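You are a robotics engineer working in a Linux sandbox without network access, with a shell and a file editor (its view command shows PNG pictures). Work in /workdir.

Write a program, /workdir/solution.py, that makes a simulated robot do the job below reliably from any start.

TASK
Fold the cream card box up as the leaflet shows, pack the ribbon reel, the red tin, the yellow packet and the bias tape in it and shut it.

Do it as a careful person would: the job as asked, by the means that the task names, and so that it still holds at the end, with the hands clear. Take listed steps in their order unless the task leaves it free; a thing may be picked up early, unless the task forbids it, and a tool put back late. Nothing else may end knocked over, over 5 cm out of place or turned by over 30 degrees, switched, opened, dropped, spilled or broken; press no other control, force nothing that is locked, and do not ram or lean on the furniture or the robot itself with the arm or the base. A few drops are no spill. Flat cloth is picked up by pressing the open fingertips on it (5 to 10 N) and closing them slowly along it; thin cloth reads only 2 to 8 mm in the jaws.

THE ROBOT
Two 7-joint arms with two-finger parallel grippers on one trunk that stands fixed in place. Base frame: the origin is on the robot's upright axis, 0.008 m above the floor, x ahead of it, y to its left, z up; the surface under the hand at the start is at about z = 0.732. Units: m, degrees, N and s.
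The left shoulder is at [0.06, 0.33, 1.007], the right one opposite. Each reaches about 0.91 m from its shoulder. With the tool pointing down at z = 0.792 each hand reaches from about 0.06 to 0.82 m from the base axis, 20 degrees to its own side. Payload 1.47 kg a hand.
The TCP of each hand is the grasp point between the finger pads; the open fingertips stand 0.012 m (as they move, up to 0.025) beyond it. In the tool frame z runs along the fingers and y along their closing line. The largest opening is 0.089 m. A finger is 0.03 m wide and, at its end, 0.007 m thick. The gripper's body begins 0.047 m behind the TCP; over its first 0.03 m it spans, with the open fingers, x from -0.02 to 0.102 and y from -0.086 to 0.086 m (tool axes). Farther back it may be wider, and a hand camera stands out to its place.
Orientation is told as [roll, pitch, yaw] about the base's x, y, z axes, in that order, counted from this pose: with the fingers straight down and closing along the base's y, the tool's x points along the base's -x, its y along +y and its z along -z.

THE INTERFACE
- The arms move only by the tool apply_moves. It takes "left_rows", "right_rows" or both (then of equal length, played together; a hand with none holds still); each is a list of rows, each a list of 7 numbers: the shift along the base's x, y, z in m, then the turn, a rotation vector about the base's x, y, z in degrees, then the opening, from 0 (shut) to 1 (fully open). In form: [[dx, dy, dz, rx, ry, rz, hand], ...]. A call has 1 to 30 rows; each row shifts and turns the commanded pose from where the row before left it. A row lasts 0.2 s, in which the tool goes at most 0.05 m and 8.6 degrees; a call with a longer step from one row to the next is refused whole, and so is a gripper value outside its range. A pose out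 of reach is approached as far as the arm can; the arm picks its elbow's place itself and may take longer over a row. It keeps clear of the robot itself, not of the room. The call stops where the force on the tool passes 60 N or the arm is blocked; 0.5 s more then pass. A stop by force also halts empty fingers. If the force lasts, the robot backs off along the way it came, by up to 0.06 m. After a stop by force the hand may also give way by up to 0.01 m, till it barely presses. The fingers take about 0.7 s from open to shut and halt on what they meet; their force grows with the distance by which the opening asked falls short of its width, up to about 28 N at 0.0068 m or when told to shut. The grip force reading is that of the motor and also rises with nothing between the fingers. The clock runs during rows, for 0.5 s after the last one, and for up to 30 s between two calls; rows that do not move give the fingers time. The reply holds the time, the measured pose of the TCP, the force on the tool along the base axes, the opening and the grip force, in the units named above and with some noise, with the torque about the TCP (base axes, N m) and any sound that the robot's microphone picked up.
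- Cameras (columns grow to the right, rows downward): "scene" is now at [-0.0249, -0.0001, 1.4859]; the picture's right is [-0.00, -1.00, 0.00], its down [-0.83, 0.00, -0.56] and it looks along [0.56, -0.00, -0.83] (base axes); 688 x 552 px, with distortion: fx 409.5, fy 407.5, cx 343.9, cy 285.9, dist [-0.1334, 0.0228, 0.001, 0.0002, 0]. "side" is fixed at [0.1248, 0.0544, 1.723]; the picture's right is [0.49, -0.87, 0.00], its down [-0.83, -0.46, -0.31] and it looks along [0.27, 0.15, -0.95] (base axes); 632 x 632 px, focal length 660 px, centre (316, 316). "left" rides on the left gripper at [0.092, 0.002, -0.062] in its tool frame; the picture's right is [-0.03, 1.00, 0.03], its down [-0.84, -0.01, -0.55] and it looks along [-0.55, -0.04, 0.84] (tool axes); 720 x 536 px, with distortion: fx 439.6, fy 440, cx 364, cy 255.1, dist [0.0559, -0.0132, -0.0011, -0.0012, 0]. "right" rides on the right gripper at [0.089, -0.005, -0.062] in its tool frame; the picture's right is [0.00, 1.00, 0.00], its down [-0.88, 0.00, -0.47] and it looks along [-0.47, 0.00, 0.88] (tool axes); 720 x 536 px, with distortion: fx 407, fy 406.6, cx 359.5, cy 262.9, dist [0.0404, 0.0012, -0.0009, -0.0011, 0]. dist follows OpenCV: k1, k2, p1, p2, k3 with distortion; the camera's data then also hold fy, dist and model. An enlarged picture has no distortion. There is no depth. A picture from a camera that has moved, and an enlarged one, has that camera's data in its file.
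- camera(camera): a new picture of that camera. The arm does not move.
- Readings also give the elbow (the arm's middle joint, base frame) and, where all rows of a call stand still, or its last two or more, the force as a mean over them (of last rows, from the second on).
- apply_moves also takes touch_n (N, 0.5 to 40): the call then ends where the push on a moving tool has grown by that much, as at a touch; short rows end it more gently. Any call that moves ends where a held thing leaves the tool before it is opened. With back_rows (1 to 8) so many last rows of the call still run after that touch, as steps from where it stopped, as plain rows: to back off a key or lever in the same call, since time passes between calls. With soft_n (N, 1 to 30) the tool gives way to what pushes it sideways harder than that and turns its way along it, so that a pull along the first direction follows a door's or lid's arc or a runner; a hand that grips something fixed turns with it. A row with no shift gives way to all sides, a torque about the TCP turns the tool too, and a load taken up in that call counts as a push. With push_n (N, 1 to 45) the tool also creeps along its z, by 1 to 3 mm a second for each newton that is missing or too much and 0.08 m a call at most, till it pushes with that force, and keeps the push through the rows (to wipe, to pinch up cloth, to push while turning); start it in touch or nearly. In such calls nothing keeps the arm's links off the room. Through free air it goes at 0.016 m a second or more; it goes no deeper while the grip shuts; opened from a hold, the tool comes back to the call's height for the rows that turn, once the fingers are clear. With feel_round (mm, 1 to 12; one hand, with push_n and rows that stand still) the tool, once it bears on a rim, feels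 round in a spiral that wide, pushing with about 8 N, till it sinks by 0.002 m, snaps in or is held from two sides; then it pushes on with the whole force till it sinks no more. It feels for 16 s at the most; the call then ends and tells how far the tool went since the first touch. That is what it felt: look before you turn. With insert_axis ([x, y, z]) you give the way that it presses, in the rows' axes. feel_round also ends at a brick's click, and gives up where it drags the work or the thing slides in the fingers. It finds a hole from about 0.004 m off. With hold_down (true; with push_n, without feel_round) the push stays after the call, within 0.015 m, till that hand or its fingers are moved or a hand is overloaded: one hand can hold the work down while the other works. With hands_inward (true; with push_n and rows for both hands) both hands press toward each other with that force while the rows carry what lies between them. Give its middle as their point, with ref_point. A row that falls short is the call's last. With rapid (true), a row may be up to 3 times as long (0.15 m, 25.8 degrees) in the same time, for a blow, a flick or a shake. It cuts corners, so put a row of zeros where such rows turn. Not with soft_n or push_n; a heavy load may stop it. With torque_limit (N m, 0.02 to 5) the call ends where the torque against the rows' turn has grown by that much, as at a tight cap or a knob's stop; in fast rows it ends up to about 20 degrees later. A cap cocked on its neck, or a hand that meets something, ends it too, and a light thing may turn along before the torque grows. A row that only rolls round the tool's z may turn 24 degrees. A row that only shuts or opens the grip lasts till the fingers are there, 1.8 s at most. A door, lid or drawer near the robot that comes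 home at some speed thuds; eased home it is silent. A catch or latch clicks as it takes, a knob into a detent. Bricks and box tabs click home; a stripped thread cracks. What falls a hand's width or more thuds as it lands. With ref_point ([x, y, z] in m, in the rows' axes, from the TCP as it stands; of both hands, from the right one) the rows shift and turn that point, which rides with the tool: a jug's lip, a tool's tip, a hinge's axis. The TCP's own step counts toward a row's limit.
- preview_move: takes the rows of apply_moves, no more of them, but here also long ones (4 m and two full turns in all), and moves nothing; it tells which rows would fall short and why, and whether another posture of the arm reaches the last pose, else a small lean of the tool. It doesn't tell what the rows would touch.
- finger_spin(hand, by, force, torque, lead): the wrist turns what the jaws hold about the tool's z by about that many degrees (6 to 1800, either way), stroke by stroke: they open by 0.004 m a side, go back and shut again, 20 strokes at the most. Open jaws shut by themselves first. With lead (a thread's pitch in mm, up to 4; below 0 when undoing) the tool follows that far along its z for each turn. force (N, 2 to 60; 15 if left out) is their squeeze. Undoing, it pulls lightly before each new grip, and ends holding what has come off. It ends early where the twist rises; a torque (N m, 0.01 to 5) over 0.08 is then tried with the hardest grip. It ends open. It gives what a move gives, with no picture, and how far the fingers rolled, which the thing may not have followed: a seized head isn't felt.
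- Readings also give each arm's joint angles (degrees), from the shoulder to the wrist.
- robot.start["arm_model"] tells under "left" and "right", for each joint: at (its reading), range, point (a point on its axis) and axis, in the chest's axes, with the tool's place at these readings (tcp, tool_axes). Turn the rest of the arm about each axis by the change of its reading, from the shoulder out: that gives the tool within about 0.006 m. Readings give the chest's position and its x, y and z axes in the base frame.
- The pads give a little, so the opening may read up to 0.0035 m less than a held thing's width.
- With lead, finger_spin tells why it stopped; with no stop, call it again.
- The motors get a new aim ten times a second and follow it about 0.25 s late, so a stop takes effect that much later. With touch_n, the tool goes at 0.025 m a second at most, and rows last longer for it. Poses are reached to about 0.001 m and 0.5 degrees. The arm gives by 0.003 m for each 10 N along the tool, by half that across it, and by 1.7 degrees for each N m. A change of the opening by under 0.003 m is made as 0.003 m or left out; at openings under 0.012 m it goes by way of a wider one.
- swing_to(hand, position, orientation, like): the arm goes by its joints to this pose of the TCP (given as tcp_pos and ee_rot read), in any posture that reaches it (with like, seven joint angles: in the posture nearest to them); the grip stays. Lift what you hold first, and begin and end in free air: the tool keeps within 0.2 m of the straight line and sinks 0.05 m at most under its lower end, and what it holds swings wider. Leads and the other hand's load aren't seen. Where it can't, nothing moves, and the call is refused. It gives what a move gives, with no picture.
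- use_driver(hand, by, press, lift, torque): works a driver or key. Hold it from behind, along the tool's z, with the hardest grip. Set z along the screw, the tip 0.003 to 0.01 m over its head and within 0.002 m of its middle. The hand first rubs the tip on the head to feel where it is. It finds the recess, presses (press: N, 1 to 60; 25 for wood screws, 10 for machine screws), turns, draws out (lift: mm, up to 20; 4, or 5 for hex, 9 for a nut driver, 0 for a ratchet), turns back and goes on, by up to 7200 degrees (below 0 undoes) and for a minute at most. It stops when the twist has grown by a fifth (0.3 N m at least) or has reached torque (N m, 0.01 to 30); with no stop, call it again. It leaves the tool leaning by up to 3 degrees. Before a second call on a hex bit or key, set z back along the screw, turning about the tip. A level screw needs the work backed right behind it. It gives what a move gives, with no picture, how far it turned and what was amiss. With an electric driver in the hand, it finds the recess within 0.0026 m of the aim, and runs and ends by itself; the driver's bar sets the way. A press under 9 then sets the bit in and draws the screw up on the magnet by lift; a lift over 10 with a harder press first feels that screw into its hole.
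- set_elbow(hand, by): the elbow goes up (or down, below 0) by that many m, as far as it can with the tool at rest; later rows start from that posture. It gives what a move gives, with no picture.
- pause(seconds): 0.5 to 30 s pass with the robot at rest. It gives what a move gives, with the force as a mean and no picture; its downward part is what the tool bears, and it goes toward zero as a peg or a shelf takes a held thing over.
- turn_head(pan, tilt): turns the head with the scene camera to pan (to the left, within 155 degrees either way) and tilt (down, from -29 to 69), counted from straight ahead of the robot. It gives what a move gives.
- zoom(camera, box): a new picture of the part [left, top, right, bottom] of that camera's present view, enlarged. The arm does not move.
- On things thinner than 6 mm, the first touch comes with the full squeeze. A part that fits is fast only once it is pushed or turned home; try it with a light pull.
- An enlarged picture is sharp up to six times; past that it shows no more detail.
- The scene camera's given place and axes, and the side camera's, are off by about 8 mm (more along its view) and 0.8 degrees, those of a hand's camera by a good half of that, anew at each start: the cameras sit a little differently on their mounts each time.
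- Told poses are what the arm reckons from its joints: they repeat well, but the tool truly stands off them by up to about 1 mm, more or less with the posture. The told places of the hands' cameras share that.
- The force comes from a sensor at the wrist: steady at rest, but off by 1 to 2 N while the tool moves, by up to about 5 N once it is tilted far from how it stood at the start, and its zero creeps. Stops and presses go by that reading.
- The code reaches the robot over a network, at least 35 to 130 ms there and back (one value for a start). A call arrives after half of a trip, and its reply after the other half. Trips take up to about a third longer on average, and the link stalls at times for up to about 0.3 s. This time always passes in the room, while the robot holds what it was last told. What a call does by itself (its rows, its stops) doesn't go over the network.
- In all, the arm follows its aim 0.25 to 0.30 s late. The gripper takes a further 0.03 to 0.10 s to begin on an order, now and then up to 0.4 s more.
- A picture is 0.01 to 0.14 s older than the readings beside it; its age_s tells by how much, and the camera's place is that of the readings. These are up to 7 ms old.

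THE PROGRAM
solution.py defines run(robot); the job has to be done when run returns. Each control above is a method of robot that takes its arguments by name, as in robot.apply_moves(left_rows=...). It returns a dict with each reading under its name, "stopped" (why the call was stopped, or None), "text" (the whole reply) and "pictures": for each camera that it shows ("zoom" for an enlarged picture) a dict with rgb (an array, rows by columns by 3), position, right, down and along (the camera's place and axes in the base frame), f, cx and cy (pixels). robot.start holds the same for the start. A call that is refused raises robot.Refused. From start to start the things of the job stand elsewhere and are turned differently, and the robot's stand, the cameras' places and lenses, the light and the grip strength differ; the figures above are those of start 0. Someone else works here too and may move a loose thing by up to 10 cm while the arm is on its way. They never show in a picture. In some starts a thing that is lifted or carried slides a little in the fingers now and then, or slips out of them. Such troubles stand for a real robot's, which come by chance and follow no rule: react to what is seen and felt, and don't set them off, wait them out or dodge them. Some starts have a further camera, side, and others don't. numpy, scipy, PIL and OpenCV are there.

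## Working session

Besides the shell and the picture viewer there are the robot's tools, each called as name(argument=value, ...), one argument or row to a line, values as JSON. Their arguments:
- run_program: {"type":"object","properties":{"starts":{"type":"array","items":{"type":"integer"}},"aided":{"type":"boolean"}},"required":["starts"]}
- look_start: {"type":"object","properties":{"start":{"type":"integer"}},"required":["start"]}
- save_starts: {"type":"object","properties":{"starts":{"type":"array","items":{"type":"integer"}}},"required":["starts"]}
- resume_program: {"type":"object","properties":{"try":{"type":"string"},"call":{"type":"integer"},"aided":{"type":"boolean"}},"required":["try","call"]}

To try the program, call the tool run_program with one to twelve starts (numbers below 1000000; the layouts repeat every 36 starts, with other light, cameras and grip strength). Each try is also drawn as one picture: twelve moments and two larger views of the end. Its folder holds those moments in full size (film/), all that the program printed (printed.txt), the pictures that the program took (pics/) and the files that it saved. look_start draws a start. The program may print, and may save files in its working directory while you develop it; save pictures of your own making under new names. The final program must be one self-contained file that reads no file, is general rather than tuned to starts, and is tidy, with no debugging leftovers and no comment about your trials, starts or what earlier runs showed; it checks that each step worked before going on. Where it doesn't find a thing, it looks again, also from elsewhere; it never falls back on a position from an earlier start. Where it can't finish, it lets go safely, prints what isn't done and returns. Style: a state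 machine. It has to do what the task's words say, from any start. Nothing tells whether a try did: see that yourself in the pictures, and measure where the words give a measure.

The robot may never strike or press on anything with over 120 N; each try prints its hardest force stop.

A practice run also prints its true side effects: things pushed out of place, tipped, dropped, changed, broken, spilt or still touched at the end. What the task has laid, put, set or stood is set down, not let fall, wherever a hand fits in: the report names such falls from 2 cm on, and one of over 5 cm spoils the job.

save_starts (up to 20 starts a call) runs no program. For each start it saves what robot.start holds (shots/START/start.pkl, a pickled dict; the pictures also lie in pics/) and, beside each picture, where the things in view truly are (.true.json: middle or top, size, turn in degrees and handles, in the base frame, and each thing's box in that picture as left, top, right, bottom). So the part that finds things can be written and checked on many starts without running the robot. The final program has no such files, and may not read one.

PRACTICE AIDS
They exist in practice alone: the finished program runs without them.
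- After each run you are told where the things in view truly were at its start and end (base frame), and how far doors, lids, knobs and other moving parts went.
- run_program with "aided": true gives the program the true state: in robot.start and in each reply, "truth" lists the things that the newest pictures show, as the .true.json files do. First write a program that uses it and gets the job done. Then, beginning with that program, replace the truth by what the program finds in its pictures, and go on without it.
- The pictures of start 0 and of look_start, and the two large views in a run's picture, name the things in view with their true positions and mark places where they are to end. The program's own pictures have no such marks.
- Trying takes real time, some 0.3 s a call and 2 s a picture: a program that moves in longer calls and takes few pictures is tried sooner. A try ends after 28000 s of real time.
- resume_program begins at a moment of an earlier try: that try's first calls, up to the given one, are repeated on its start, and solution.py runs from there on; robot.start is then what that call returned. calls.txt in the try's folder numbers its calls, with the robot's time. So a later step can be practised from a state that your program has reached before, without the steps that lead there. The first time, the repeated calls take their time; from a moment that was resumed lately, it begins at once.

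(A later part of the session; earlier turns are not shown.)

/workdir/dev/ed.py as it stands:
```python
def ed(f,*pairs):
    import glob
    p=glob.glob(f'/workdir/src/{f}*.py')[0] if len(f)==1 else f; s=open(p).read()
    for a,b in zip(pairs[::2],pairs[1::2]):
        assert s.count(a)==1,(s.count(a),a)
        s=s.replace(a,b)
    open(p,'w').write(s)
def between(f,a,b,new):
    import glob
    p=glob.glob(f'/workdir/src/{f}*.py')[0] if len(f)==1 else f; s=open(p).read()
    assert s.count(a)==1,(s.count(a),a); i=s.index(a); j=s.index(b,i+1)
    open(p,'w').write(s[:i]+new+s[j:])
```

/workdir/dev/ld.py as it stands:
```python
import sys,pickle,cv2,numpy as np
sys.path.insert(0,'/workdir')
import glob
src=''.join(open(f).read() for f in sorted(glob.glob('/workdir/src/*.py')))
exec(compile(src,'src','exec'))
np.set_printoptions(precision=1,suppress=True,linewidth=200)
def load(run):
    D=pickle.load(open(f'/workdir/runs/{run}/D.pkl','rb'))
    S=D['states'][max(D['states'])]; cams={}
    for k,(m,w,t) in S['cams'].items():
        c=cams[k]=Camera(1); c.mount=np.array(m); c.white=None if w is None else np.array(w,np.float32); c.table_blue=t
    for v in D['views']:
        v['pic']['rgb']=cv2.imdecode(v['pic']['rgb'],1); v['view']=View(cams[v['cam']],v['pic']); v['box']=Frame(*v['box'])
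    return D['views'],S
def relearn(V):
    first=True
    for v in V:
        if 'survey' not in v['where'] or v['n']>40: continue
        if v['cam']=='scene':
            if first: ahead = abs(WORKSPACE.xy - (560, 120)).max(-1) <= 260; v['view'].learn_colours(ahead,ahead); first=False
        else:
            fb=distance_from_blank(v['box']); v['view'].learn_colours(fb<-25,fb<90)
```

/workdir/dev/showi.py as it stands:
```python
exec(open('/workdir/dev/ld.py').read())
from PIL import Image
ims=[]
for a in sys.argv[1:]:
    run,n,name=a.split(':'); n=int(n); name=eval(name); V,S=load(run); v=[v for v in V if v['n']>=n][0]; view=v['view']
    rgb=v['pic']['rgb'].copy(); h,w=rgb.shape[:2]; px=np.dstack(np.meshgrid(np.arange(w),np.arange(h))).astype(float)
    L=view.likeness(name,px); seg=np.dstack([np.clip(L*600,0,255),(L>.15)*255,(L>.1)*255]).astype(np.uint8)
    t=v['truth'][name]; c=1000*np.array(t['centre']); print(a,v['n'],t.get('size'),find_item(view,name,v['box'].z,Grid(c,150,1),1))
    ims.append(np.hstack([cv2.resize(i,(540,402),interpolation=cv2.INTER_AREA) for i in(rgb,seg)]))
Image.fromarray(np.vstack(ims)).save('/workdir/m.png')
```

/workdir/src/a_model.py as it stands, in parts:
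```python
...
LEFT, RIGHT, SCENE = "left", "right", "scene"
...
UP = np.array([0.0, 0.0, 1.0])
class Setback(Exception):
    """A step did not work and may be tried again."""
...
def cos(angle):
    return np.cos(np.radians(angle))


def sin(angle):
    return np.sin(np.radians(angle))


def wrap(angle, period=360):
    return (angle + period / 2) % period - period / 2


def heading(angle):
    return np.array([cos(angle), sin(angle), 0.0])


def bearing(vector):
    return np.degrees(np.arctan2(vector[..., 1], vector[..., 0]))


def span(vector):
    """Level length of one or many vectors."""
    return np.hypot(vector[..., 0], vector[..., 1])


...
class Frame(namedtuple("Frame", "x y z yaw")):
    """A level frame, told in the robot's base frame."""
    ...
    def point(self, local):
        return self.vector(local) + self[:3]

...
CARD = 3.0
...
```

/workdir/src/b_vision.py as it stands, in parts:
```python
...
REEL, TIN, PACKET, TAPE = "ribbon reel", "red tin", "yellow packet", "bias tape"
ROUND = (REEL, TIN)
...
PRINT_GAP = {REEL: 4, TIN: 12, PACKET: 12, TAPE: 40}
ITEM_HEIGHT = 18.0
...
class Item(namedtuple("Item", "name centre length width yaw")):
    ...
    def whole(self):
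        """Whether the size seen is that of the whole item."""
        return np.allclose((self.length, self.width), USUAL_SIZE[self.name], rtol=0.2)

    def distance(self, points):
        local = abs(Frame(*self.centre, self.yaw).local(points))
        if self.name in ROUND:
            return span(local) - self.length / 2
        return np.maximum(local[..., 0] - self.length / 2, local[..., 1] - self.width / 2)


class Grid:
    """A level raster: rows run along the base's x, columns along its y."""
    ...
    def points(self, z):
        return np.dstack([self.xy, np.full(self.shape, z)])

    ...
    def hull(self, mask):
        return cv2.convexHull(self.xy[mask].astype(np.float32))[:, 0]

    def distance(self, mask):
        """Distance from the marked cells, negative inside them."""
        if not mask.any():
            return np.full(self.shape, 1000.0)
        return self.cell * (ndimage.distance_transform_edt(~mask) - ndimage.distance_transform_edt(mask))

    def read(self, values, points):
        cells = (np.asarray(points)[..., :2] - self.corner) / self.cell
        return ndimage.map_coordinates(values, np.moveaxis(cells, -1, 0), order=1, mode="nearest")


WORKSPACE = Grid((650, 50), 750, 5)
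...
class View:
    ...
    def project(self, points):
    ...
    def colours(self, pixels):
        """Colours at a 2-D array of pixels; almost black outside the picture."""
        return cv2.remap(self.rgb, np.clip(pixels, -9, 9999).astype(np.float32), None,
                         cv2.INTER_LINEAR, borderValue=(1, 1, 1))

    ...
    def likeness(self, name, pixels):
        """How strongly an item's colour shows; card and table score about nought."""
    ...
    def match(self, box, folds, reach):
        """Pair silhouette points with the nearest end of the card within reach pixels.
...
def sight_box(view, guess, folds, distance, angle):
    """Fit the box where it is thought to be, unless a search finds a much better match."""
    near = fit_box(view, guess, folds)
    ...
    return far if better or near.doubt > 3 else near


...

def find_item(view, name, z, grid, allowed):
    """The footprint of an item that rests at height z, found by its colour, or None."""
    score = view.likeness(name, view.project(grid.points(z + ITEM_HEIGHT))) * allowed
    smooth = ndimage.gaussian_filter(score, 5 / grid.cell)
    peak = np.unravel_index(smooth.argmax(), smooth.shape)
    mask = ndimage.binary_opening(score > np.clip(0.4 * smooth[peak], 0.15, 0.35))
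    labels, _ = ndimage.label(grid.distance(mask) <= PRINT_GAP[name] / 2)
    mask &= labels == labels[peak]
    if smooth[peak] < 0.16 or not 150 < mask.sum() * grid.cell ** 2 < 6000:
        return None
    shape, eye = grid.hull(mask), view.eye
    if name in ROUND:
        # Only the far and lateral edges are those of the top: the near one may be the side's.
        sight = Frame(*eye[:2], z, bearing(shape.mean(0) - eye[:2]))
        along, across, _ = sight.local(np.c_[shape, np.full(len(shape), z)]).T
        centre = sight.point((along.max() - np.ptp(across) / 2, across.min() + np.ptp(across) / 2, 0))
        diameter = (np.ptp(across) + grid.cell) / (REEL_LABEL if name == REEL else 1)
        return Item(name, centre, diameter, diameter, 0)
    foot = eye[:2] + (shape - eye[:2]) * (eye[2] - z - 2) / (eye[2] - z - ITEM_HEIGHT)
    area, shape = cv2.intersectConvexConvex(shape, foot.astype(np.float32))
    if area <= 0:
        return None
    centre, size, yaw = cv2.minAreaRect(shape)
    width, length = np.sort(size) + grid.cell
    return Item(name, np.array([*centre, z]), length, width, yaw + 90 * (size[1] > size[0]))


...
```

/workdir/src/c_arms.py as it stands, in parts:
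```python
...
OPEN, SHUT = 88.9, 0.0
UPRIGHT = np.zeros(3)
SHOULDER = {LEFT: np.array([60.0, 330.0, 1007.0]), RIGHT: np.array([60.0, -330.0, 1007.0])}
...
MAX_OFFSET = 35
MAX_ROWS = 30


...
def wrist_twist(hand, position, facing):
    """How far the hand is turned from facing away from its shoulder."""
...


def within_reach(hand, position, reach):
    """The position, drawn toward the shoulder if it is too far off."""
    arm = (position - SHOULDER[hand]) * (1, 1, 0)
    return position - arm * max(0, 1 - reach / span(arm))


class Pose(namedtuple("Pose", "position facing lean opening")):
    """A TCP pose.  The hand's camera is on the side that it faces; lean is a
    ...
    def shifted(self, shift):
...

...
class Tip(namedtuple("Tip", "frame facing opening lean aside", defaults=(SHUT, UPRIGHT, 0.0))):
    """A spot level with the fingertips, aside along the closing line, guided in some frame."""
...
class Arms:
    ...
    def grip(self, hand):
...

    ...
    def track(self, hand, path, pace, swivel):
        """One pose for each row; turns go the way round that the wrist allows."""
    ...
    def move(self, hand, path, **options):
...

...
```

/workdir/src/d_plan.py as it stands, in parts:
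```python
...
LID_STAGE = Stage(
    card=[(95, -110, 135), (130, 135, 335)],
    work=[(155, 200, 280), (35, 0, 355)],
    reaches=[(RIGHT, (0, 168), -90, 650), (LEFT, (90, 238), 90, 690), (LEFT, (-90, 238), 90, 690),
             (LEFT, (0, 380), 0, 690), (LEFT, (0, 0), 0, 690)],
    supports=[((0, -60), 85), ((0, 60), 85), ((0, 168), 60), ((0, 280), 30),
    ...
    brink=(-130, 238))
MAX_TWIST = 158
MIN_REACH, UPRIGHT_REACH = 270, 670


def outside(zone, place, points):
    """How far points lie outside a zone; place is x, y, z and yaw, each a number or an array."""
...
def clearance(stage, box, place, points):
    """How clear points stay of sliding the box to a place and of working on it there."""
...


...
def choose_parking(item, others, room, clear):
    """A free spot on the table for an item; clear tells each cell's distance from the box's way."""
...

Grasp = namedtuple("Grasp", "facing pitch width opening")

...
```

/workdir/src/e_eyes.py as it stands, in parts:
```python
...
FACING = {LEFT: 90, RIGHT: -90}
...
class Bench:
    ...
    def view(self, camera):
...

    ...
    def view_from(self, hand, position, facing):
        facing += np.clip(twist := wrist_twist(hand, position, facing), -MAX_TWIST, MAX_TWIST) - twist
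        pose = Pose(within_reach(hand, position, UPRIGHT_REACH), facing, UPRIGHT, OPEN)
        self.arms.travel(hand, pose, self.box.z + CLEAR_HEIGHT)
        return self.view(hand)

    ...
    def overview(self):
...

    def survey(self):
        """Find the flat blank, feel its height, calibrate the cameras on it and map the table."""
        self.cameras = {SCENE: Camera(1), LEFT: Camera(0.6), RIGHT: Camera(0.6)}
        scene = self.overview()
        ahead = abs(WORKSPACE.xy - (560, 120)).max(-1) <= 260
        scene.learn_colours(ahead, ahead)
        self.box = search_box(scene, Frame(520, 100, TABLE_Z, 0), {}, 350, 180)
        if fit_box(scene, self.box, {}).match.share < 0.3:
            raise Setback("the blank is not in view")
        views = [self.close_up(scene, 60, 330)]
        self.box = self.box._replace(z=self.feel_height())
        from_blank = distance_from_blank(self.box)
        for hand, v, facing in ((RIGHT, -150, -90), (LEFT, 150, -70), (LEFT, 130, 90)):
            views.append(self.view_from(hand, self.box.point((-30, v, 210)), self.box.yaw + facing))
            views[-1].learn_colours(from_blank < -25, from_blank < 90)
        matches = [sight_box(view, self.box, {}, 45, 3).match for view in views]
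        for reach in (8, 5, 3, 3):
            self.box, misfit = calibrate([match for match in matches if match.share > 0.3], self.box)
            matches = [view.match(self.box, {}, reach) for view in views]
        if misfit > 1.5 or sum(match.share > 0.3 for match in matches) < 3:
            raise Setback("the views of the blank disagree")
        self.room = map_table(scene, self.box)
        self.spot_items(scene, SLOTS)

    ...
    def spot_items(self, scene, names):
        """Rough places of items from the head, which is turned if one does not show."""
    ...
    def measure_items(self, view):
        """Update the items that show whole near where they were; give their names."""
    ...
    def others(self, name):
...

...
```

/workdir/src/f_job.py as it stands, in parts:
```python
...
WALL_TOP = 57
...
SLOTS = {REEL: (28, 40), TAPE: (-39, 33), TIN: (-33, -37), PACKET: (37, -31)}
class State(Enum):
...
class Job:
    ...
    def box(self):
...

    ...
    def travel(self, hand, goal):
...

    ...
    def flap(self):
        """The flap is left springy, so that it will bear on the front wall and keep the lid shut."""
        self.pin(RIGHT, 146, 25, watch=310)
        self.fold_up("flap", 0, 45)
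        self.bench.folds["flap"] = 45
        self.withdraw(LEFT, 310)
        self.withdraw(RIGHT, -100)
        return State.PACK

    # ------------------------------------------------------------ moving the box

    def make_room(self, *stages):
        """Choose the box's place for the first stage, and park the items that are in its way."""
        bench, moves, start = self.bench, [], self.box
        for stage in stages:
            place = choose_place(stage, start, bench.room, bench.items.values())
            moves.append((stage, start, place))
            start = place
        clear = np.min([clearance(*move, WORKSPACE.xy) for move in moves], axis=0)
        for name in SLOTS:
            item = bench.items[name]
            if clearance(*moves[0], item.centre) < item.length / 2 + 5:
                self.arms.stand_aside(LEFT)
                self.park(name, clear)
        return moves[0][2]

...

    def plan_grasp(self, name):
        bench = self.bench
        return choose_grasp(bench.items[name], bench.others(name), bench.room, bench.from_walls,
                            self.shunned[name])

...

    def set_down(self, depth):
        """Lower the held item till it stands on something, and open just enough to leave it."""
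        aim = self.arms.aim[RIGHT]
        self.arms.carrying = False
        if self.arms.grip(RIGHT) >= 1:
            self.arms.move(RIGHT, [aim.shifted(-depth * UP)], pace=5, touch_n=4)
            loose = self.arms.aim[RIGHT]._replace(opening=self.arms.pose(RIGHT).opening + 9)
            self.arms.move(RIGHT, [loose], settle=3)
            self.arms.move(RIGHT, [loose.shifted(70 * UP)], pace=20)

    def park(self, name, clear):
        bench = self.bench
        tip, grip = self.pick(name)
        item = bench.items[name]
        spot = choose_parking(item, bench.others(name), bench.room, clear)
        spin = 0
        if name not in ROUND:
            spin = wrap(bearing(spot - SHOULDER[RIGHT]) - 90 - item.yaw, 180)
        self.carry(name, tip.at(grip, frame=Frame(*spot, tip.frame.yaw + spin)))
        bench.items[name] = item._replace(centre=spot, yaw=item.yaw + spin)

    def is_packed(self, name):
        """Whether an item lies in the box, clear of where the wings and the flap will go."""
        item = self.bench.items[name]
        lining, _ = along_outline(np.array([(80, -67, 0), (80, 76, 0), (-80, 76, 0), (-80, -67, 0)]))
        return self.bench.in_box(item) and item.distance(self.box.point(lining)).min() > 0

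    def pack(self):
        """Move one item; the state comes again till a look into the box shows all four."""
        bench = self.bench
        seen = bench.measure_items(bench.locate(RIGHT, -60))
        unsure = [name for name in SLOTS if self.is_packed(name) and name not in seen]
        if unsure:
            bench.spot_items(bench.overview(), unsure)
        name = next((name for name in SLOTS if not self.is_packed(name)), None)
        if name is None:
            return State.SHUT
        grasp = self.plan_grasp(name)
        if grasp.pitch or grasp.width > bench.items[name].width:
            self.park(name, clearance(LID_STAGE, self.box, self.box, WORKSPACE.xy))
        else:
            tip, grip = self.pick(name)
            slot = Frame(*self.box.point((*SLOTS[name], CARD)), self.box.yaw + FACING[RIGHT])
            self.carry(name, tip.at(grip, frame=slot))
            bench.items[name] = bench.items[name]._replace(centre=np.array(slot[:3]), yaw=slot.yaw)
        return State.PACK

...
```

```bash
cd /workdir && cp -r src bak/src076 && (OMP_NUM_THREADS=1 python3 dev/titems.py '07[56]*' > /tmp/before.txt; wc -l /tmp/before.txt; tail -4 /tmp/before.txt) && cat > /tmp/e1.py <<'E'
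exec(open('/workdir/dev/ed.py').read())
ed('e', '''        matches = [sight_box(view, self.box, {}, 45, 3).match for view in views]
        for reach in (8, 5, 3, 3):''', '''        matches = [view.match(sight_box(view, self.box, {}, 45, 3).box, {}, 20) for view in views]
        for reach in (16, 8, 4, 3, 3):''')
ed('b', '''    mask &= labels == labels[peak]
''', '''    patches, _ = ndimage.label(mask & (labels == labels[peak]))
    areas = np.bincount(patches.ravel(), patches.ravel() > 0)
    mask = areas[patches] > 0.2 * areas.max()
''', 'rtol=0.2)', 'rtol=0.1, atol=7)')
E
python3 /tmp/e1.py; cat dev/ed.py; (OMP_NUM_THREADS=1 python3 dev/titems.py '07[56]*' > /tmp/after.txt; wc -l /tmp/after.txt; tail -4 /tmp/after.txt); diff /tmp/before.txt /tmp/after.txt | grep -v start50 | cut -c1-150 | head -50
```

```text
199 /tmp/before.txt
red tin 153 [ 1.7  0.6  0.6  0.  18.4] [ 0.3 -3.6 -3.6  0.  17. ] [ 3.9  2.1  2.1  0.  19. ]
yellow packet 139 [ 1.9 -0.6  0.7  0.2 16.5] [ 0.2 -7.4 -2.1 -0.8 16. ] [ 4.1  2.   2.8  3.  18. ]
ribbon reel 128 [ 2.6  1.2  1.2  0.  20. ] [ 0.9 -1.2 -1.2  0.  19. ] [ 4.2  3.4  3.4  0.  22. ]
bias tape 135 [ 1.7 -2.4 -0.5  0.1 18.3] [  0.6 -12.   -4.5  -2.   17. ] [ 4.2  0.9  2.3  4.6 19. ]
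def ed(f,*pairs):
    import glob
    p=glob.glob(f'/workdir/src/{f}*.py')[0] if len(f)==1 else f; s=open(p).read()
    for a,b in zip(pairs[::2],pairs[1::2]):
        assert s.count(a)==1,(s.count(a),a)
        s=s.replace(a,b)
    open(p,'w').write(s)
def between(f,a,b,new):
    import glob
    p=glob.glob(f'/workdir/src/{f}*.py')[0] if len(f)==1 else f; s=open(p).read()
    assert s.count(a)==1,(s.count(a),a); i=s.index(a); j=s.index(b,i+1)
    open(p,'w').write(s[:i]+new+s[j:])
194 /tmp/after.txt
red tin 152 [ 1.7  0.6  0.6  0.  18.4] [ 0.3 -3.6 -3.6  0.  17. ] [ 3.9  2.1  2.1  0.  19. ]
yellow packet 139 [ 1.9 -0.6  0.7  0.2 16.5] [ 0.2 -7.4 -2.1 -0.8 16. ] [ 4.1  2.   2.8  3.  18. ]
ribbon reel 128 [ 2.6  1.2  1.2  0.  20. ] [ 0.9 -1.2 -1.2  0.  19. ] [ 4.2  3.4  3.4  0.  22. ]
bias tape 141 [ 1.7 -2.3 -0.4  0.1 18.2] [  0.6 -12.   -4.5  -2.   17. ] [ 4.2  0.9  2.3  4.6 19. ]
12c12
< 075_start11 22 right ['park', 'pick'] ribbon reel (array([33.4, 24.1]), 35, 35) [48. 48. 21.]
---
> 075_start11 22 right ['park', 'pick'] ribbon reel None [48. 48. 21.]
19c19
< 075_start4 280 right ['pick', 'view_from'] bias tape (array([2.9, 4.1]), 37, 21) [65. 32. 19.]
---
> 075_start4 280 right ['pick', 'view_from'] bias tape (array([ 4.2, -9.5]), 22, 8) [65. 32. 19.]
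46,49d45
< 076_start49 280 right ['park', 'pick'] bias tape (array([ 5.2, -9.5]), 75, 63) [75. 37. 17.]
< 076_start49 286 right ['park', 'pick'] bias tape (array([ 5.3, -9.8]), 75, 62) [75. 37. 17.]
< 076_start49 292 right ['park', 'pick'] bias tape (array([ 5.1, -7.9]), 75, 61) [75. 37. 17.]
< 076_start49 298 right ['park', 'pick'] bias tape (array([ 4.9, -8. ]), 75, 61) [75. 37. 17.]
52,54d47
< 076_start49 314 right ['park', 'pick'] bias tape (array([ 5.4, -9.1]), 75, 63) [75. 37. 17.]
< 076_start49 320 right ['park', 'pick'] bias tape (array([ 5.6, -9.9]), 74, 63) [75. 37. 17.]
< 076_start49 326 right ['park', 'pick'] bias tape (array([ 5.3, -8.9]), 75, 62) [75. 37. 17.]
123c116
---
167c160
< 076_start53 274 right ['pack', 'pick'] red tin (array([7.7, 1.4]), 48, 48) [48. 48. 19.]
---
> 076_start53 274 right ['pack', 'pick'] red tin (array([15.4, -3.9]), 48, 48) [48. 48. 19.]
184a178
> 076_start59 33 right ['pick', 'view_from'] bias tape (array([19.1, -4.1]), 32, 25) [68. 33. 19.]
193a188
> 076_start60 44 right ['park', 'pick'] red tin (array([-2.6, -4.3]), 40, 40) [44. 44. 18.]
196c191
< red tin 153 [ 1.7  0.6  0.6  0.  18.4] [ 0.3 -3.6 -3.6  0.  17. ] [ 3.9  2.1  2.1  0.  19. ]
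---
> red tin 152 [ 1.7  0.6  0.6  0.  18.4] [ 0.3 -3.6 -3.6  0.  17. ] [ 3.9  2.1  2.1  0.  19. ]
199c194
< bias tape 135 [ 1.7 -2.4 -0.5  0.1 18.3] [  0.6 -12.   -4.5  -2.   17. ] [ 4.2  0.9  2.3  4.6 19. ]
---
> bias tape 141 [ 1.7 -2.3 -0.4  0.1 18.2] [  0.6 -12.   -4.5  -2.   17. ] [ 4.2  0.9  2.3  4.6 19. ]
```

```bash
cd /workdir && grep -v start50 /tmp/after.txt | grep "'pick'\]" | cut -c1-140; python3 dev/showi.py 076_start53:274:TIN 076_start60:44:TIN 076_start59:33:TAPE 075_start4:280:TAPE
```

```text
075_start10 263 right ['pack', 'pick'] yellow packet (array([-4.1, 11.8]), 34, 28) [54. 35. 17.]
075_start10 293 right ['pack', 'pick'] ribbon reel (array([ 10.9, -25.1]), 17, 17) [47. 47. 21.]
075_start10 293 right ['pack', 'pick'] bias tape (array([-2.2,  4.4]), 55, 29) [72. 35. 19.]
075_start10 293 right ['pack', 'pick'] red tin None [45. 45. 18.]
075_start10 299 right ['pack', 'pick'] red tin None [45. 45. 18.]
075_start11 22 right ['park', 'pick'] ribbon reel None [48. 48. 21.]
075_start11 22 right ['park', 'pick'] red tin (array([-10.3,   1.3]), 36, 36) [45. 45. 19.]
075_start2 242 right ['pack', 'pick'] ribbon reel None [50. 50. 21.]
075_start4 268 right ['pack', 'pick'] red tin (array([-19. ,   3.1]), 15, 15) [47. 47. 19.]
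075_start4 298 right ['pack', 'pick'] red tin None [47. 47. 19.]
075_start6 162 right ['park', 'pick'] red tin (array([ 0.5, -1.8]), 40, 40) [46. 46. 18.]
075_start8 22 right ['park', 'pick'] yellow packet (array([-4.9, 12. ]), 54, 36) [54. 35. 17.]
076_start49 341 right ['pack', 'pick'] red tin (array([-9.4,  2.6]), 29, 29) [46. 46. 17.]
076_start49 372 right ['pack', 'pick'] red tin (array([ 3., 17.]), 25, 25) [46. 46. 17.]
076_start52 37 right ['park', 'pick'] red tin (array([-14. ,   0.3]), 22, 22) [43. 43. 18.]
076_start52 306 right ['pack', 'pick'] red tin (array([-14.1,   6. ]), 44, 44) [43. 43. 18.]
076_start52 312 right ['pack', 'pick'] yellow packet (array([-2.7, -3.7]), 57, 38) [58. 37. 16.]
076_start52 327 right ['pack', 'pick'] red tin None [43. 43. 18.]
076_start53 162 right ['park', 'pick'] ribbon reel None [51. 51. 20.]
076_start53 162 right ['park', 'pick'] yellow packet (array([ 1.4, -7.3]), 52, 20) [56. 36. 16.]
076_start53 259 right ['pack', 'pick'] ribbon reel (array([  3., -40.]), 53, 53) [51. 51. 20.]
076_start53 259 right ['pack', 'pick'] red tin (array([-1.6,  2.6]), 40, 40) [48. 48. 19.]
076_start53 259 right ['pack', 'pick'] yellow packet (array([ 1.6, -6.3]), 53, 25) [56. 36. 16.]
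076_start53 274 right ['pack', 'pick'] ribbon reel None [51. 51. 20.]
076_start53 274 right ['pack', 'pick'] red tin (array([15.4, -3.9]), 48, 48) [48. 48. 19.]
076_start53 277 right ['pack', 'pick'] bias tape (array([ 18.2, -10.3]), 12, 2) [67. 33. 18.]
076_start54 179 right ['park', 'pick'] ribbon reel (array([31.8,  1.2]), 50, 50) [48. 48. 21.]
076_start54 277 right ['pack', 'pick'] red tin (array([-12.4,   0. ]), 32, 32) [48. 48. 19.]
076_start55 246 right ['pack', 'pick'] ribbon reel (array([ -1.5, -37.5]), 48, 48) [48. 48. 20.]
076_start57 22 right ['park', 'pick'] yellow packet (array([ -9.5, -14.8]), 56, 30) [60. 39. 16.]
076_start57 307 right ['pack', 'pick'] red tin None [48. 48. 17.]
076_start59 36 right ['park', 'pick'] yellow packet (array([7.1, 2.2]), 54, 36) [55. 35. 16.]
076_start59 271 right ['pack', 'pick'] red tin (array([-0.8, 12.8]), 29, 29) [48. 48. 19.]
076_start59 286 right ['pack', 'pick'] bias tape (array([2.3, 2.3]), 66, 25) [68. 33. 19.]
076_start59 301 right ['pack', 'pick'] red tin None [48. 48. 19.]
076_start60 44 right ['park', 'pick'] red tin (array([-2.6, -4.3]), 40, 40) [44. 44. 18.]
076_start53:274:TIN 274 [0.048, 0.048, 0.019] Item(name='red tin', centre=array([ 440.4, -214.9,  732.5]), length=np.float64(47.89650903763162), width=np.float64(47.89650903763162), yaw=0)
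076_start60:44:TIN 44 [0.044, 0.044, 0.018] Item(name='red tin', centre=array([ 438.3, -144.2,  743.7]), length=np.float64(39.86278508232334), width=np.float64(39.86278508232334), yaw=0)
076_start59:33:TAPE 33 [0.068, 0.033, 0.019] Item(name='bias tape', centre=array([ 461.5, -173.1,  748.7]), length=np.float64(31.981441497802734), width=np.float64(25.53425407409668), yaw=82.87498474121094)
075_start4:280:TAPE 280 [0.065, 0.032, 0.019] Item(name='bias tape', centre=array([458.1,  -5. , 731.2]), length=np.float64(21.18282699584961), width=np.float64(9.014948844909668), yaw=0.0)
```

View /workdir/m.png

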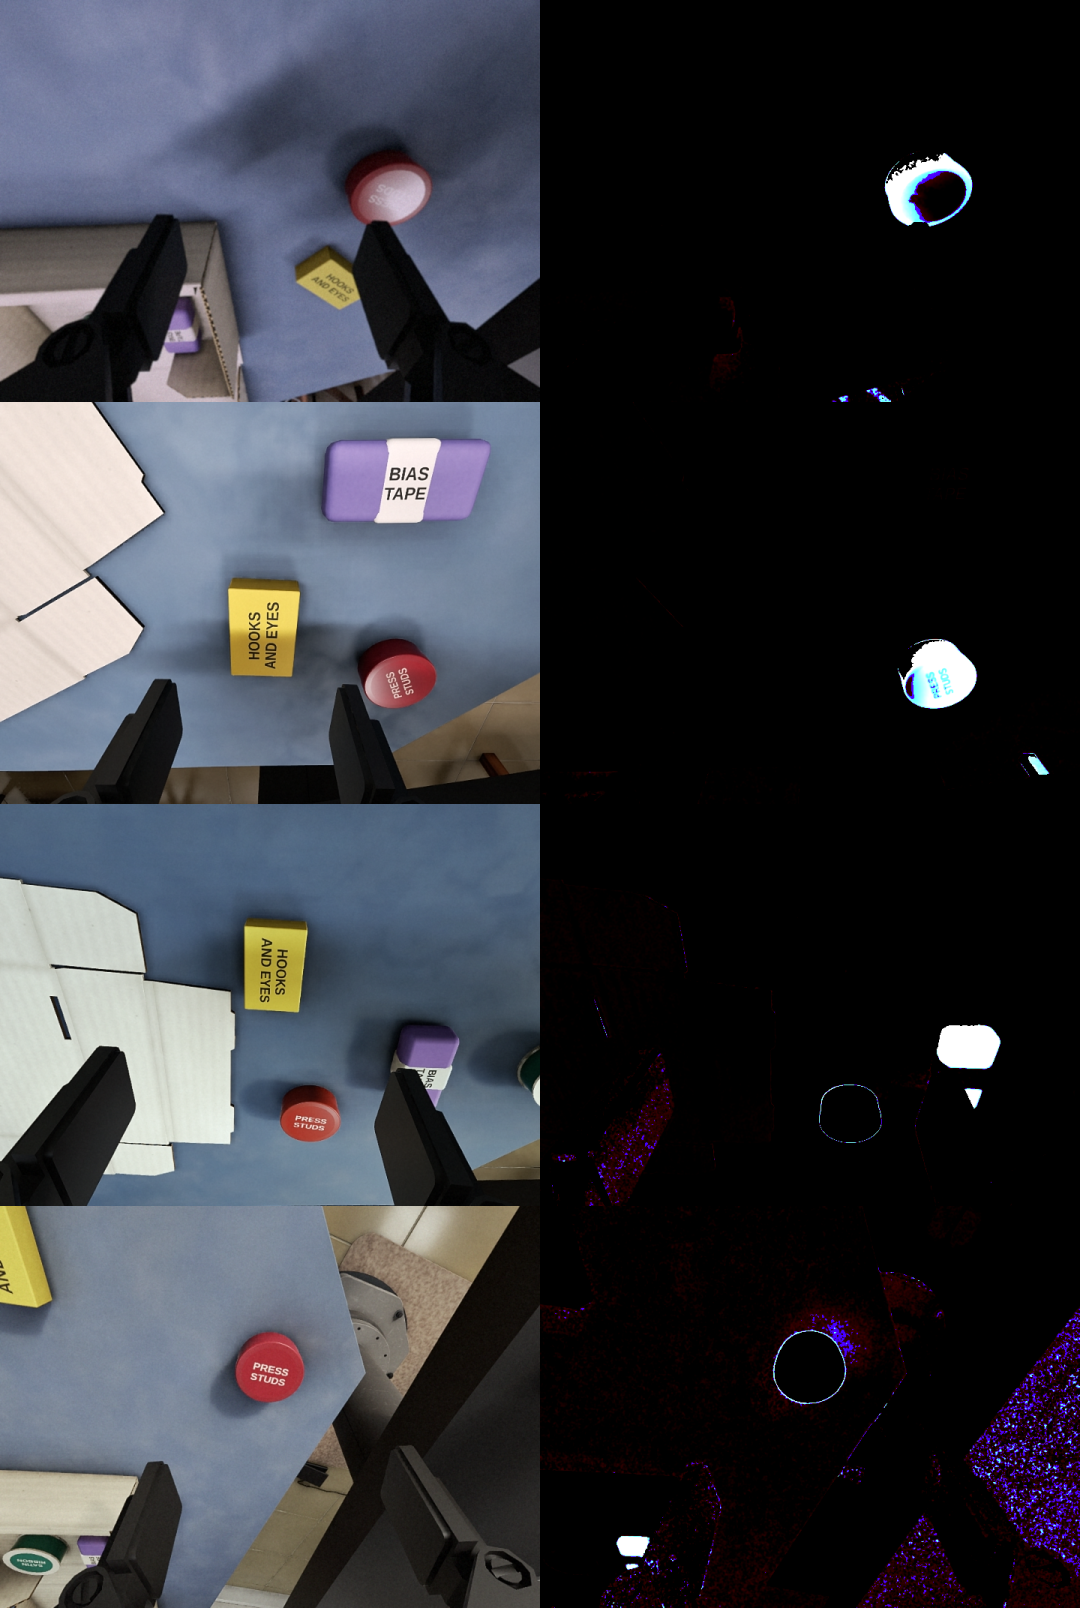

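```bash
cd /workdir && cat > /tmp/e2.py <<'E'
exec(open('/workdir/dev/ed.py').read())
between('b', 'def find_item(', '    shape, eye = grid.hull(mask)', '''def find_item(view, name, z, grid, allowed):
    """The footprint of an item that rests at height z, found by its colour, or None."""
    score = view.likeness(name, view.project(grid.points(z + ITEM_HEIGHT))) * allowed
    smooth = ndimage.gaussian_filter(score, 5 / grid.cell)
    peak = np.unravel_index(smooth.argmax(), smooth.shape)
    mask = ndimage.binary_opening(ndimage.binary_fill_holes(score > np.clip(0.4 * smooth[peak], 0.15, 0.35)))
    groups, _ = ndimage.label(grid.distance(mask) <= PRINT_GAP[name] / 2)
    patches, _ = ndimage.label(mask & (groups == groups[peak]))
    areas = np.bincount(patches.ravel(), patches.ravel() > 0)
    mask = areas[patches] > (0 if name in ROUND else 0.2 * areas.max())
    if smooth[peak] < 0.16 or not 150 < mask.sum() * grid.cell ** 2 < 6000:
        return None
''')
s=open('/workdir/src/d_plan.py').read()
s=s[:s.index('Grasp = namedtuple')]+'''class Grasp(namedtuple("Grasp", "facing pitch width opening")):
    def at(self, centre):
        """The right hand's pose, with its fingers round an item that stands there."""
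        tip = Tip(Frame(*centre, self.facing), 0, self.width, self.pitch * heading(0))
        return tip.at((0, 0, 4 + 15 * abs(sin(self.pitch))))._replace(opening=self.opening)


def choose_grasp(item, others, room, walls, shunned, former):
    """How to take an item so that the fingers have space.

    walls gives the distance from the box, which the fingers' wide upper links
    have to clear too.  shunned lists facings that did not work.  A former
    grasp is kept, unless another is much better.
    """
    if item.name in ROUND:
        options = [(facing, item.width) for facing in range(0, 360, 15)]
    else:
        options = [(item.yaw + quarter, item.length if quarter % 180 else item.width)
                   for quarter in range(0, 360, 90)]
    excess = max(0, span(item.centre - SHOULDER[RIGHT]) - UPRIGHT_REACH)
    ranked = []
    for facing, width in options:
        twist = wrist_twist(RIGHT, item.centre, facing)
        pitch = -min(35, excess / 3.5 / cos(twist)) if abs(twist) < 60 and excess > 15 else 0
        short = max(0, excess - 15 + 3.5 * pitch * cos(twist))
        change = min(20, abs(wrap(facing - former.facing))) if former else 0
        hand = Frame(*item.centre, facing)
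        for gap in (12, 8, 5):
            opening = min(OPEN, width + 2 * gap)
            fingers, links = (hand.point([(x, side * (opening / 2 + y), 0) for x in (-15, 0, 15)
                                          for y in depths for side in (1, -1)])
                              for depths in ((0, 13), (0, 10, 20, 30)))
            space = min([walls(links).min()] + [other.distance(fingers).min() for other in others])
            cost = (30 * max(0, 5 - space) + 30 * max(0, 5 - walls(fingers).min())
                    + 10 * short + 10 * max(0, abs(twist) - MAX_TWIST) + 5 * change
                    + 200 * sum(abs(wrap(facing - tried)) < 20 for tried in shunned)
                    + 2 * max(0, -25 - WORKSPACE.read(room, hand.point([(110, 0, 0)]))[0])
                    + 3 * (width - opening) + 100 * (width > item.width) + 0.1 * abs(twist + 90))
            ranked.append((cost, Grasp(facing, pitch, width, opening)))
    return min(ranked)[1]
'''
open('/workdir/src/d_plan.py','w').write(s)
between('f', '    def plan_grasp(', '    def set_down(', '''    def plan_grasp(self, name, former=None):
        bench = self.bench
        return choose_grasp(bench.items[name], bench.others(name), bench.room, bench.from_walls,
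                            self.shunned[name], former)

    def home_in(self, name):
        """Hover over an item, till it is seen to lie right under the fingers."""
        bench, grasp = self.bench, None
        view = bench.view_from(RIGHT, bench.items[name].centre + 120 * UP, self.plan_grasp(name).facing)
        for _ in range(5):
            seen = name in bench.measure_items(view)
            if not seen:
                self.shunned[name] += [grasp.facing] if grasp else []
                bench.spot_items(bench.overview(), [name])
            grasp = self.plan_grasp(name, grasp)
            hover, aim = grasp.at(bench.items[name].centre + 60 * UP), self.arms.aim[RIGHT]
            if seen and np.linalg.norm(hover.position - aim.position) < 4 and abs(wrap(hover.facing - aim.facing)) < 8:
                return grasp
            self.travel(RIGHT, hover)
            view = bench.view(RIGHT)
        raise Setback(f"the {name} cannot be seen from close by")

    def pick(self, name):
        grasp = self.home_in(name)
        low = grasp.at(self.bench.items[name].centre)
        self.arms.move(RIGHT, [low.shifted(25 * UP)], pace=20)
        if self.arms.move(RIGHT, [low], pace=5, touch_n=7):
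            self.shunned[name] += [grasp.facing, grasp.facing + 180]
            raise Setback(f"the fingers met something beside the {name}")
        # Packets would crush in a hard grip, and the jaws make small steps only from wider open.
        for opening in grasp.width - np.arange(4, 18, 1.5):
            self.arms.move(RIGHT, [low._replace(opening=opening + slack) for slack in (4, 4, 4, 0)], settle=3)
            if self.arms.grip(RIGHT) > (8 if name in ROUND else 3.5):
                self.arms.carrying = True
                self.shunned[name].clear()
                return grasp
        self.arms.move(RIGHT, [low], settle=2)
        raise Setback(f"the {name} is not in the fingers")

    def carry(self, name, grasp, spot, facing):
        """Carry the held item low, but over the box's walls, to a spot, and set it down."""
        item, start, path = self.bench.items[name], self.arms.aim[RIGHT], []
        goal = grasp._replace(facing=facing, opening=start.opening).at(spot)
        for pose in [start] * 2 + self.arms.track(RIGHT, [goal], 20, 8):
            over_box = outside([(90, -85, 335)], self.box, pose.position) < item.length / 2 + 45
            path.append(pose.shifted(UP * (WALL_TOP + 12 if over_box and "front" in self.bench.folds else 32)))
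        self.arms.move(RIGHT, path, pace=20, settle=1)
        if self.arms.grip(RIGHT) < 1:
            raise Setback(f"the {name} slipped out of the fingers")
        self.set_down(path[-1].position[2] - goal.position[2] + 4)
        self.bench.items[name] = item._replace(centre=spot, yaw=item.yaw + facing - grasp.facing)

''')
between('f', '    def park(', '    def is_packed(', '''    def park(self, name, grasp, clear):
        """Set the held item down on a free spot, turned so that it is easy to take again."""
        item = self.bench.items[name]
        spot = choose_parking(item, self.bench.others(name), self.bench.room, clear)
        spin = 0 if name in ROUND else wrap(bearing(spot - SHOULDER[RIGHT]) - 90 - item.yaw, 180)
        self.carry(name, grasp, spot, allowed_facing(RIGHT, spot, grasp.facing + spin))

''')
between('f', '''        grasp = self.plan_grasp(name)
        if grasp.pitch''', '        return State.PACK\n\n    # ----', '''        grasp = self.pick(name)
        if grasp.pitch or grasp.width > bench.items[name].width:
            self.park(name, grasp, clearance(LID_STAGE, self.box, self.box, WORKSPACE.xy))
        else:
            self.carry(name, grasp, self.box.point((*SLOTS[name], CARD)), self.box.yaw + FACING[RIGHT])
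''')
ed('f', 'self.park(name, clear)', 'self.park(name, self.pick(name), clear)')
ed('c', '''def within_reach(''', '''def allowed_facing(hand, position, facing):
    """The nearest facing that the wrist can take there."""
    twist = wrist_twist(hand, position, facing)
    return facing - twist + np.clip(twist, -MAX_TWIST, MAX_TWIST)


def within_reach(''', 'MAX_ROWS = 30\n', 'MAX_TWIST = 158\nMAX_ROWS = 30\n')
ed('d', 'MAX_TWIST = 158\n', '')
ed('e', '''        facing += np.clip(twist := wrist_twist(hand, position, facing), -MAX_TWIST, MAX_TWIST) - twist
        pose = Pose(within_reach(hand, position, UPRIGHT_REACH), facing, UPRIGHT, OPEN)
''', '''        position = within_reach(hand, position, UPRIGHT_REACH)
        pose = Pose(position, allowed_facing(hand, position, facing), UPRIGHT, OPEN)
''')
E
python3 /tmp/e2.py; (OMP_NUM_THREADS=1 python3 dev/titems.py '07[56]*' > /tmp/after.txt; wc -l /tmp/after.txt; tail -4 /tmp/after.txt); diff /tmp/before.txt /tmp/after.txt | grep -v -E "start50|start49" | grep "^>" | cut -c1-150 | head; grep -B12 "not in the fingers" runs/076_start60/log.txt | cut -c1-140
```

```text
194 /tmp/after.txt
red tin 153 [ 1.7  0.6  0.6  0.  18.4] [ 0.3 -3.6 -3.6  0.  17. ] [ 3.9  2.1  2.1  0.  19. ]
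yellow packet 139 [ 1.9 -0.6  0.7  0.2 16.5] [ 0.2 -7.4 -2.1 -0.8 16. ] [ 4.1  2.   2.8  3.  18. ]
ribbon reel 128 [ 2.6  1.2  1.2  0.  20. ] [ 0.9 -1.2 -1.2  0.  19. ] [ 4.2  3.4  3.4  0.  22. ]
bias tape 141 [ 1.7 -2.3 -0.4  0.1 18.2] [  0.6 -12.   -4.5  -2.   17. ] [ 4.2  0.9  2.3  4.6 19. ]
> 075_start11 22 right ['park', 'pick'] red tin (array([-10.2,   1.3]), 36, 36) [45. 45. 19.]
> 075_start4 280 right ['pick', 'view_from'] bias tape (array([ 4.2, -9.5]), 22, 8) [65. 32. 19.]
> 075_start9 231 right ['pick', 'view_from'] ribbon reel (array([ 18.9, -24.6]), 53, 53) [47. 47. 21.]
> 076_start53 259 right ['pack', 'pick'] red tin (array([-1.6,  2.5]), 40, 40) [48. 48. 19.]
> 076_start54 176 right ['pick', 'view_from'] ribbon reel (array([33.8, -0.2]), 55, 55) [48. 48. 21.]
> 076_start54 179 right ['park', 'pick'] ribbon reel (array([31.5,  1.2]), 50, 50) [48. 48. 21.]
> 076_start56 3 scene ['survey', 'overview'] ribbon reel None [53. 53. 19.]
> 076_start59 33 right ['pick', 'view_from'] bias tape (array([19.1, -4.1]), 32, 25) [68. 33. 19.]
> bias tape 141 [ 1.7 -2.3 -0.4  0.1 18.2] [  0.6 -12.   -4.5  -2.   17. ] [ 4.2  0.9  2.3  4.6 19. ]
22 travel:668  r(-84.7,-237.0,71.9) w82.8 F(-0.1,0.1,-0.4)
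23 pick:1403 camera
  # items  tape(-121,-296|66x33 e1) packet(-84,-238|59x37 e1)
24 pick:1408  r(-84.3,-236.9,35.8) w82.8 F(0.0,0.4,-0.3)
25 pick:1409  r(-84.7,-237.2,11.1) w82.8 F(-0.2,0.1,0.0)
26 pick:1414  r(-84.7,-237.4,3.7) w54.7 F(-0.1,0.2,-0.0)
27 pick:1414  r(-84.8,-237.3,3.6) w54.0 F(-0.1,0.2,-0.0)
28 pick:1414  r(-84.7,-237.4,3.3) w52.1 F(-0.1,0.2,0.0)
29 pick:1414  r(-84.8,-237.3,3.1) w50.9 F(-0.1,0.2,-0.0)
30 pick:1414  r(-84.7,-237.4,2.7) w48.6 F(-0.1,0.2,-0.0)
31 pick:1414  r(-84.8,-237.3,2.6) w47.9 F(-0.0,0.2,-0.0)
32 pick:1418  r(-84.7,-237.4,11.1) w82.8 F(-0.0,0.2,-0.0)
Setback in laying the blank within reach: the yellow packet is not in the fingers.
```

```bash
cd /workdir && grep -A16 "not in the fingers" runs/076_start60/log.txt | grep -E "items|pick" | cut -c1-140; grep -E "start56 3 " /tmp/before.txt; cat > dev/t1.py <<'E'
exec(open('/workdir/dev/ld.py').read())
from PIL import Image
V,S=load('076_start60')
for v in V:
    if 18<v['n']<45: print(v['n'],v['truth'][PACKET]['centre'],v['truth'][PACKET]['size'])
V,S=load('076_start56'); v=V[0]; view=v['view']; g=Grid((550,0),500,2); z=S['box'][2]
room=WORKSPACE.distance(cv2.imdecode(np.frombuffer(S['room'],np.uint8),0)==0)
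px=view.project(g.points(z+18)); sc=view.likeness(REEL,px)*(WORKSPACE.read(room,g.xy)>-5); print(ndimage.gaussian_filter(sc,2.5).max())
Image.fromarray(np.hstack([np.clip(view.colours(px),0,255),np.dstack([np.clip(sc*600,0,255),(sc>.15)*255,(sc>.25)*255])]).astype(np.uint8)).save('/workdir/m.png')
E
python3 dev/t1.py
```

```text
  # items  reel(15,-308|55x55 e1) tape(-123,-297|66x33 e1) packet(-162,-204|58x38 e1)
20 [0.577, -0.081, 0.752] [0.059, 0.038, 0.016]
23 [0.577, -0.081, 0.752] [0.059, 0.038, 0.016]
37 [0.494, -0.067, 0.752] [0.059, 0.038, 0.016]
41 [0.494, -0.067, 0.752] [0.059, 0.038, 0.016]
44 [0.494, -0.067, 0.752] [0.059, 0.038, 0.016]
0.5252223
```

View /workdir/m.png

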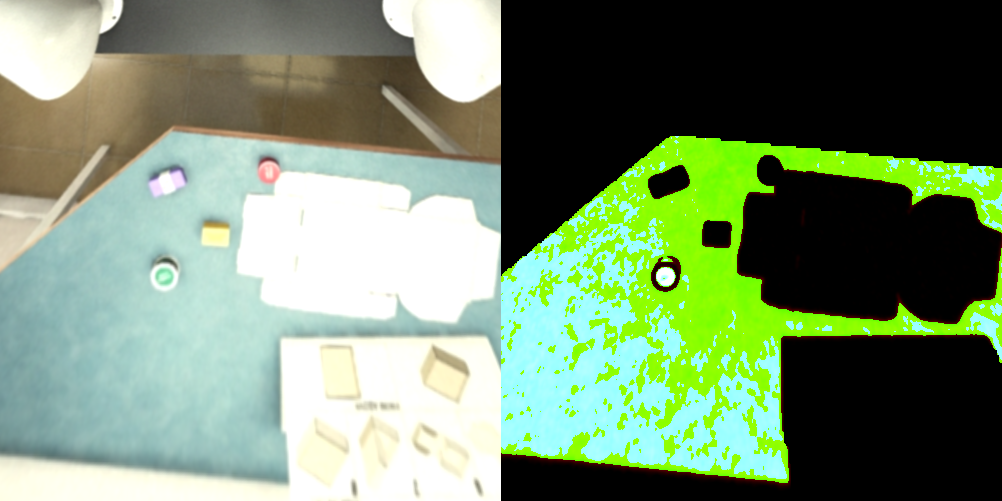

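save_starts(
  starts=[100,101,102,103,104,105,106,107,108,109,110,111,112,113,114,115,116,117,118,119],
)

```text
shots/100: start.pkl, pics/000_scene.true.json, pics/000_right.true.json, pics/000_left.true.json, pics/000_side.true.json
shots/101: start.pkl, pics/000_scene.true.json, pics/000_right.true.json, pics/000_left.true.json, pics/000_side.true.json
shots/102: start.pkl, pics/000_scene.true.json, pics/000_right.true.json, pics/000_left.true.json, pics/000_side.true.json
shots/103: start.pkl, pics/000_scene.true.json, pics/000_right.true.json, pics/000_left.true.json, pics/000_side.true.json
shots/104: start.pkl, pics/000_scene.true.json, pics/000_right.true.json, pics/000_left.true.json, pics/000_side.true.json
shots/105: start.pkl, pics/000_scene.true.json, pics/000_right.true.json, pics/000_left.true.json, pics/000_side.true.json
shots/106: start.pkl, pics/000_scene.true.json, pics/000_right.true.json, pics/000_left.true.json, pics/000_side.true.json
shots/107: start.pkl, pics/000_scene.true.json, pics/000_right.true.json, pics/000_left.true.json, pics/000_side.true.json
shots/108: start.pkl, pics/000_scene.true.json, pics/000_right.true.json, pics/000_left.true.json, pics/000_side.true.json
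shots/109: start.pkl, pics/000_scene.true.json, pics/000_right.true.json, pics/000_left.true.json, pics/000_side.true.json
shots/110: start.pkl, pics/000_scene.true.json, pics/000_right.true.json, pics/000_left.true.json, pics/000_side.true.json
shots/111: start.pkl, pics/000_scene.true.json, pics/000_right.true.json, pics/000_left.true.json, pics/000_side.true.json
shots/112: start.pkl, pics/000_scene.true.json, pics/000_right.true.json, pics/000_left.true.json, pics/000_side.true.json
shots/113: start.pkl, pics/000_scene.true.json, pics/000_right.true.json, pics/000_left.true.json, pics/000_side.true.json
shots/114: start.pkl, pics/000_scene.true.json, pics/000_right.true.json, pics/000_left.true.json, pics/000_side.true.json
shots/115: start.pkl, pics/000_scene.true.json, pics/000_right.true.json, pics/000_left.true.json, pics/000_side.true.json
shots/116: start.pkl, pics/000_scene.true.json, pics/000_right.true.json, pics/000_left.true.json, pics/000_side.true.json
shots/117: start.pkl, pics/000_scene.true.json, pics/000_right.true.json, pics/000_left.true.json, pics/000_side.true.json
shots/118: start.pkl, pics/000_scene.true.json, pics/000_right.true.json, pics/000_left.true.json, pics/000_side.true.json
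shots/119: start.pkl, pics/000_scene.true.json, pics/000_right.true.json, pics/000_left.true.json, pics/000_side.true.json
```

save_starts(
  starts=[120,121,122,123,124,125,126,127,128,129,130,131,132,133,134,135,136,137,138,139],
)

```text
shots/120: start.pkl, pics/000_scene.true.json, pics/000_right.true.json, pics/000_left.true.json, pics/000_side.true.json
shots/121: start.pkl, pics/000_scene.true.json, pics/000_right.true.json, pics/000_left.true.json, pics/000_side.true.json
shots/122: start.pkl, pics/000_scene.true.json, pics/000_right.true.json, pics/000_left.true.json, pics/000_side.true.json
shots/123: start.pkl, pics/000_scene.true.json, pics/000_right.true.json, pics/000_left.true.json, pics/000_side.true.json
shots/124: start.pkl, pics/000_scene.true.json, pics/000_right.true.json, pics/000_left.true.json, pics/000_side.true.json
shots/125: start.pkl, pics/000_scene.true.json, pics/000_right.true.json, pics/000_left.true.json, pics/000_side.true.json
shots/126: start.pkl, pics/000_scene.true.json, pics/000_right.true.json, pics/000_left.true.json, pics/000_side.true.json
shots/127: start.pkl, pics/000_scene.true.json, pics/000_right.true.json, pics/000_left.true.json, pics/000_side.true.json
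shots/128: start.pkl, pics/000_scene.true.json, pics/000_right.true.json, pics/000_left.true.json, pics/000_side.true.json
shots/129: start.pkl, pics/000_scene.true.json, pics/000_right.true.json, pics/000_left.true.json, pics/000_side.true.json
shots/130: start.pkl, pics/000_scene.true.json, pics/000_right.true.json, pics/000_left.true.json, pics/000_side.true.json
shots/131: start.pkl, pics/000_scene.true.json, pics/000_right.true.json, pics/000_left.true.json, pics/000_side.true.json
shots/132: start.pkl, pics/000_scene.true.json, pics/000_right.true.json, pics/000_left.true.json, pics/000_side.true.json
shots/133: start.pkl, pics/000_scene.true.json, pics/000_right.true.json, pics/000_left.true.json, pics/000_side.true.json
shots/134: start.pkl, pics/000_scene.true.json, pics/000_right.true.json, pics/000_left.true.json, pics/000_side.true.json
shots/135: start.pkl, pics/000_scene.true.json, pics/000_right.true.json, pics/000_left.true.json, pics/000_side.true.json
shots/136: start.pkl, pics/000_scene.true.json, pics/000_right.true.json, pics/000_left.true.json, pics/000_side.true.json
shots/137: start.pkl, pics/000_scene.true.json, pics/000_right.true.json, pics/000_left.true.json, pics/000_side.true.json
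shots/138: start.pkl, pics/000_scene.true.json, pics/000_right.true.json, pics/000_left.true.json, pics/000_side.true.json
shots/139: start.pkl, pics/000_scene.true.json, pics/000_right.true.json, pics/000_left.true.json, pics/000_side.true.json
```

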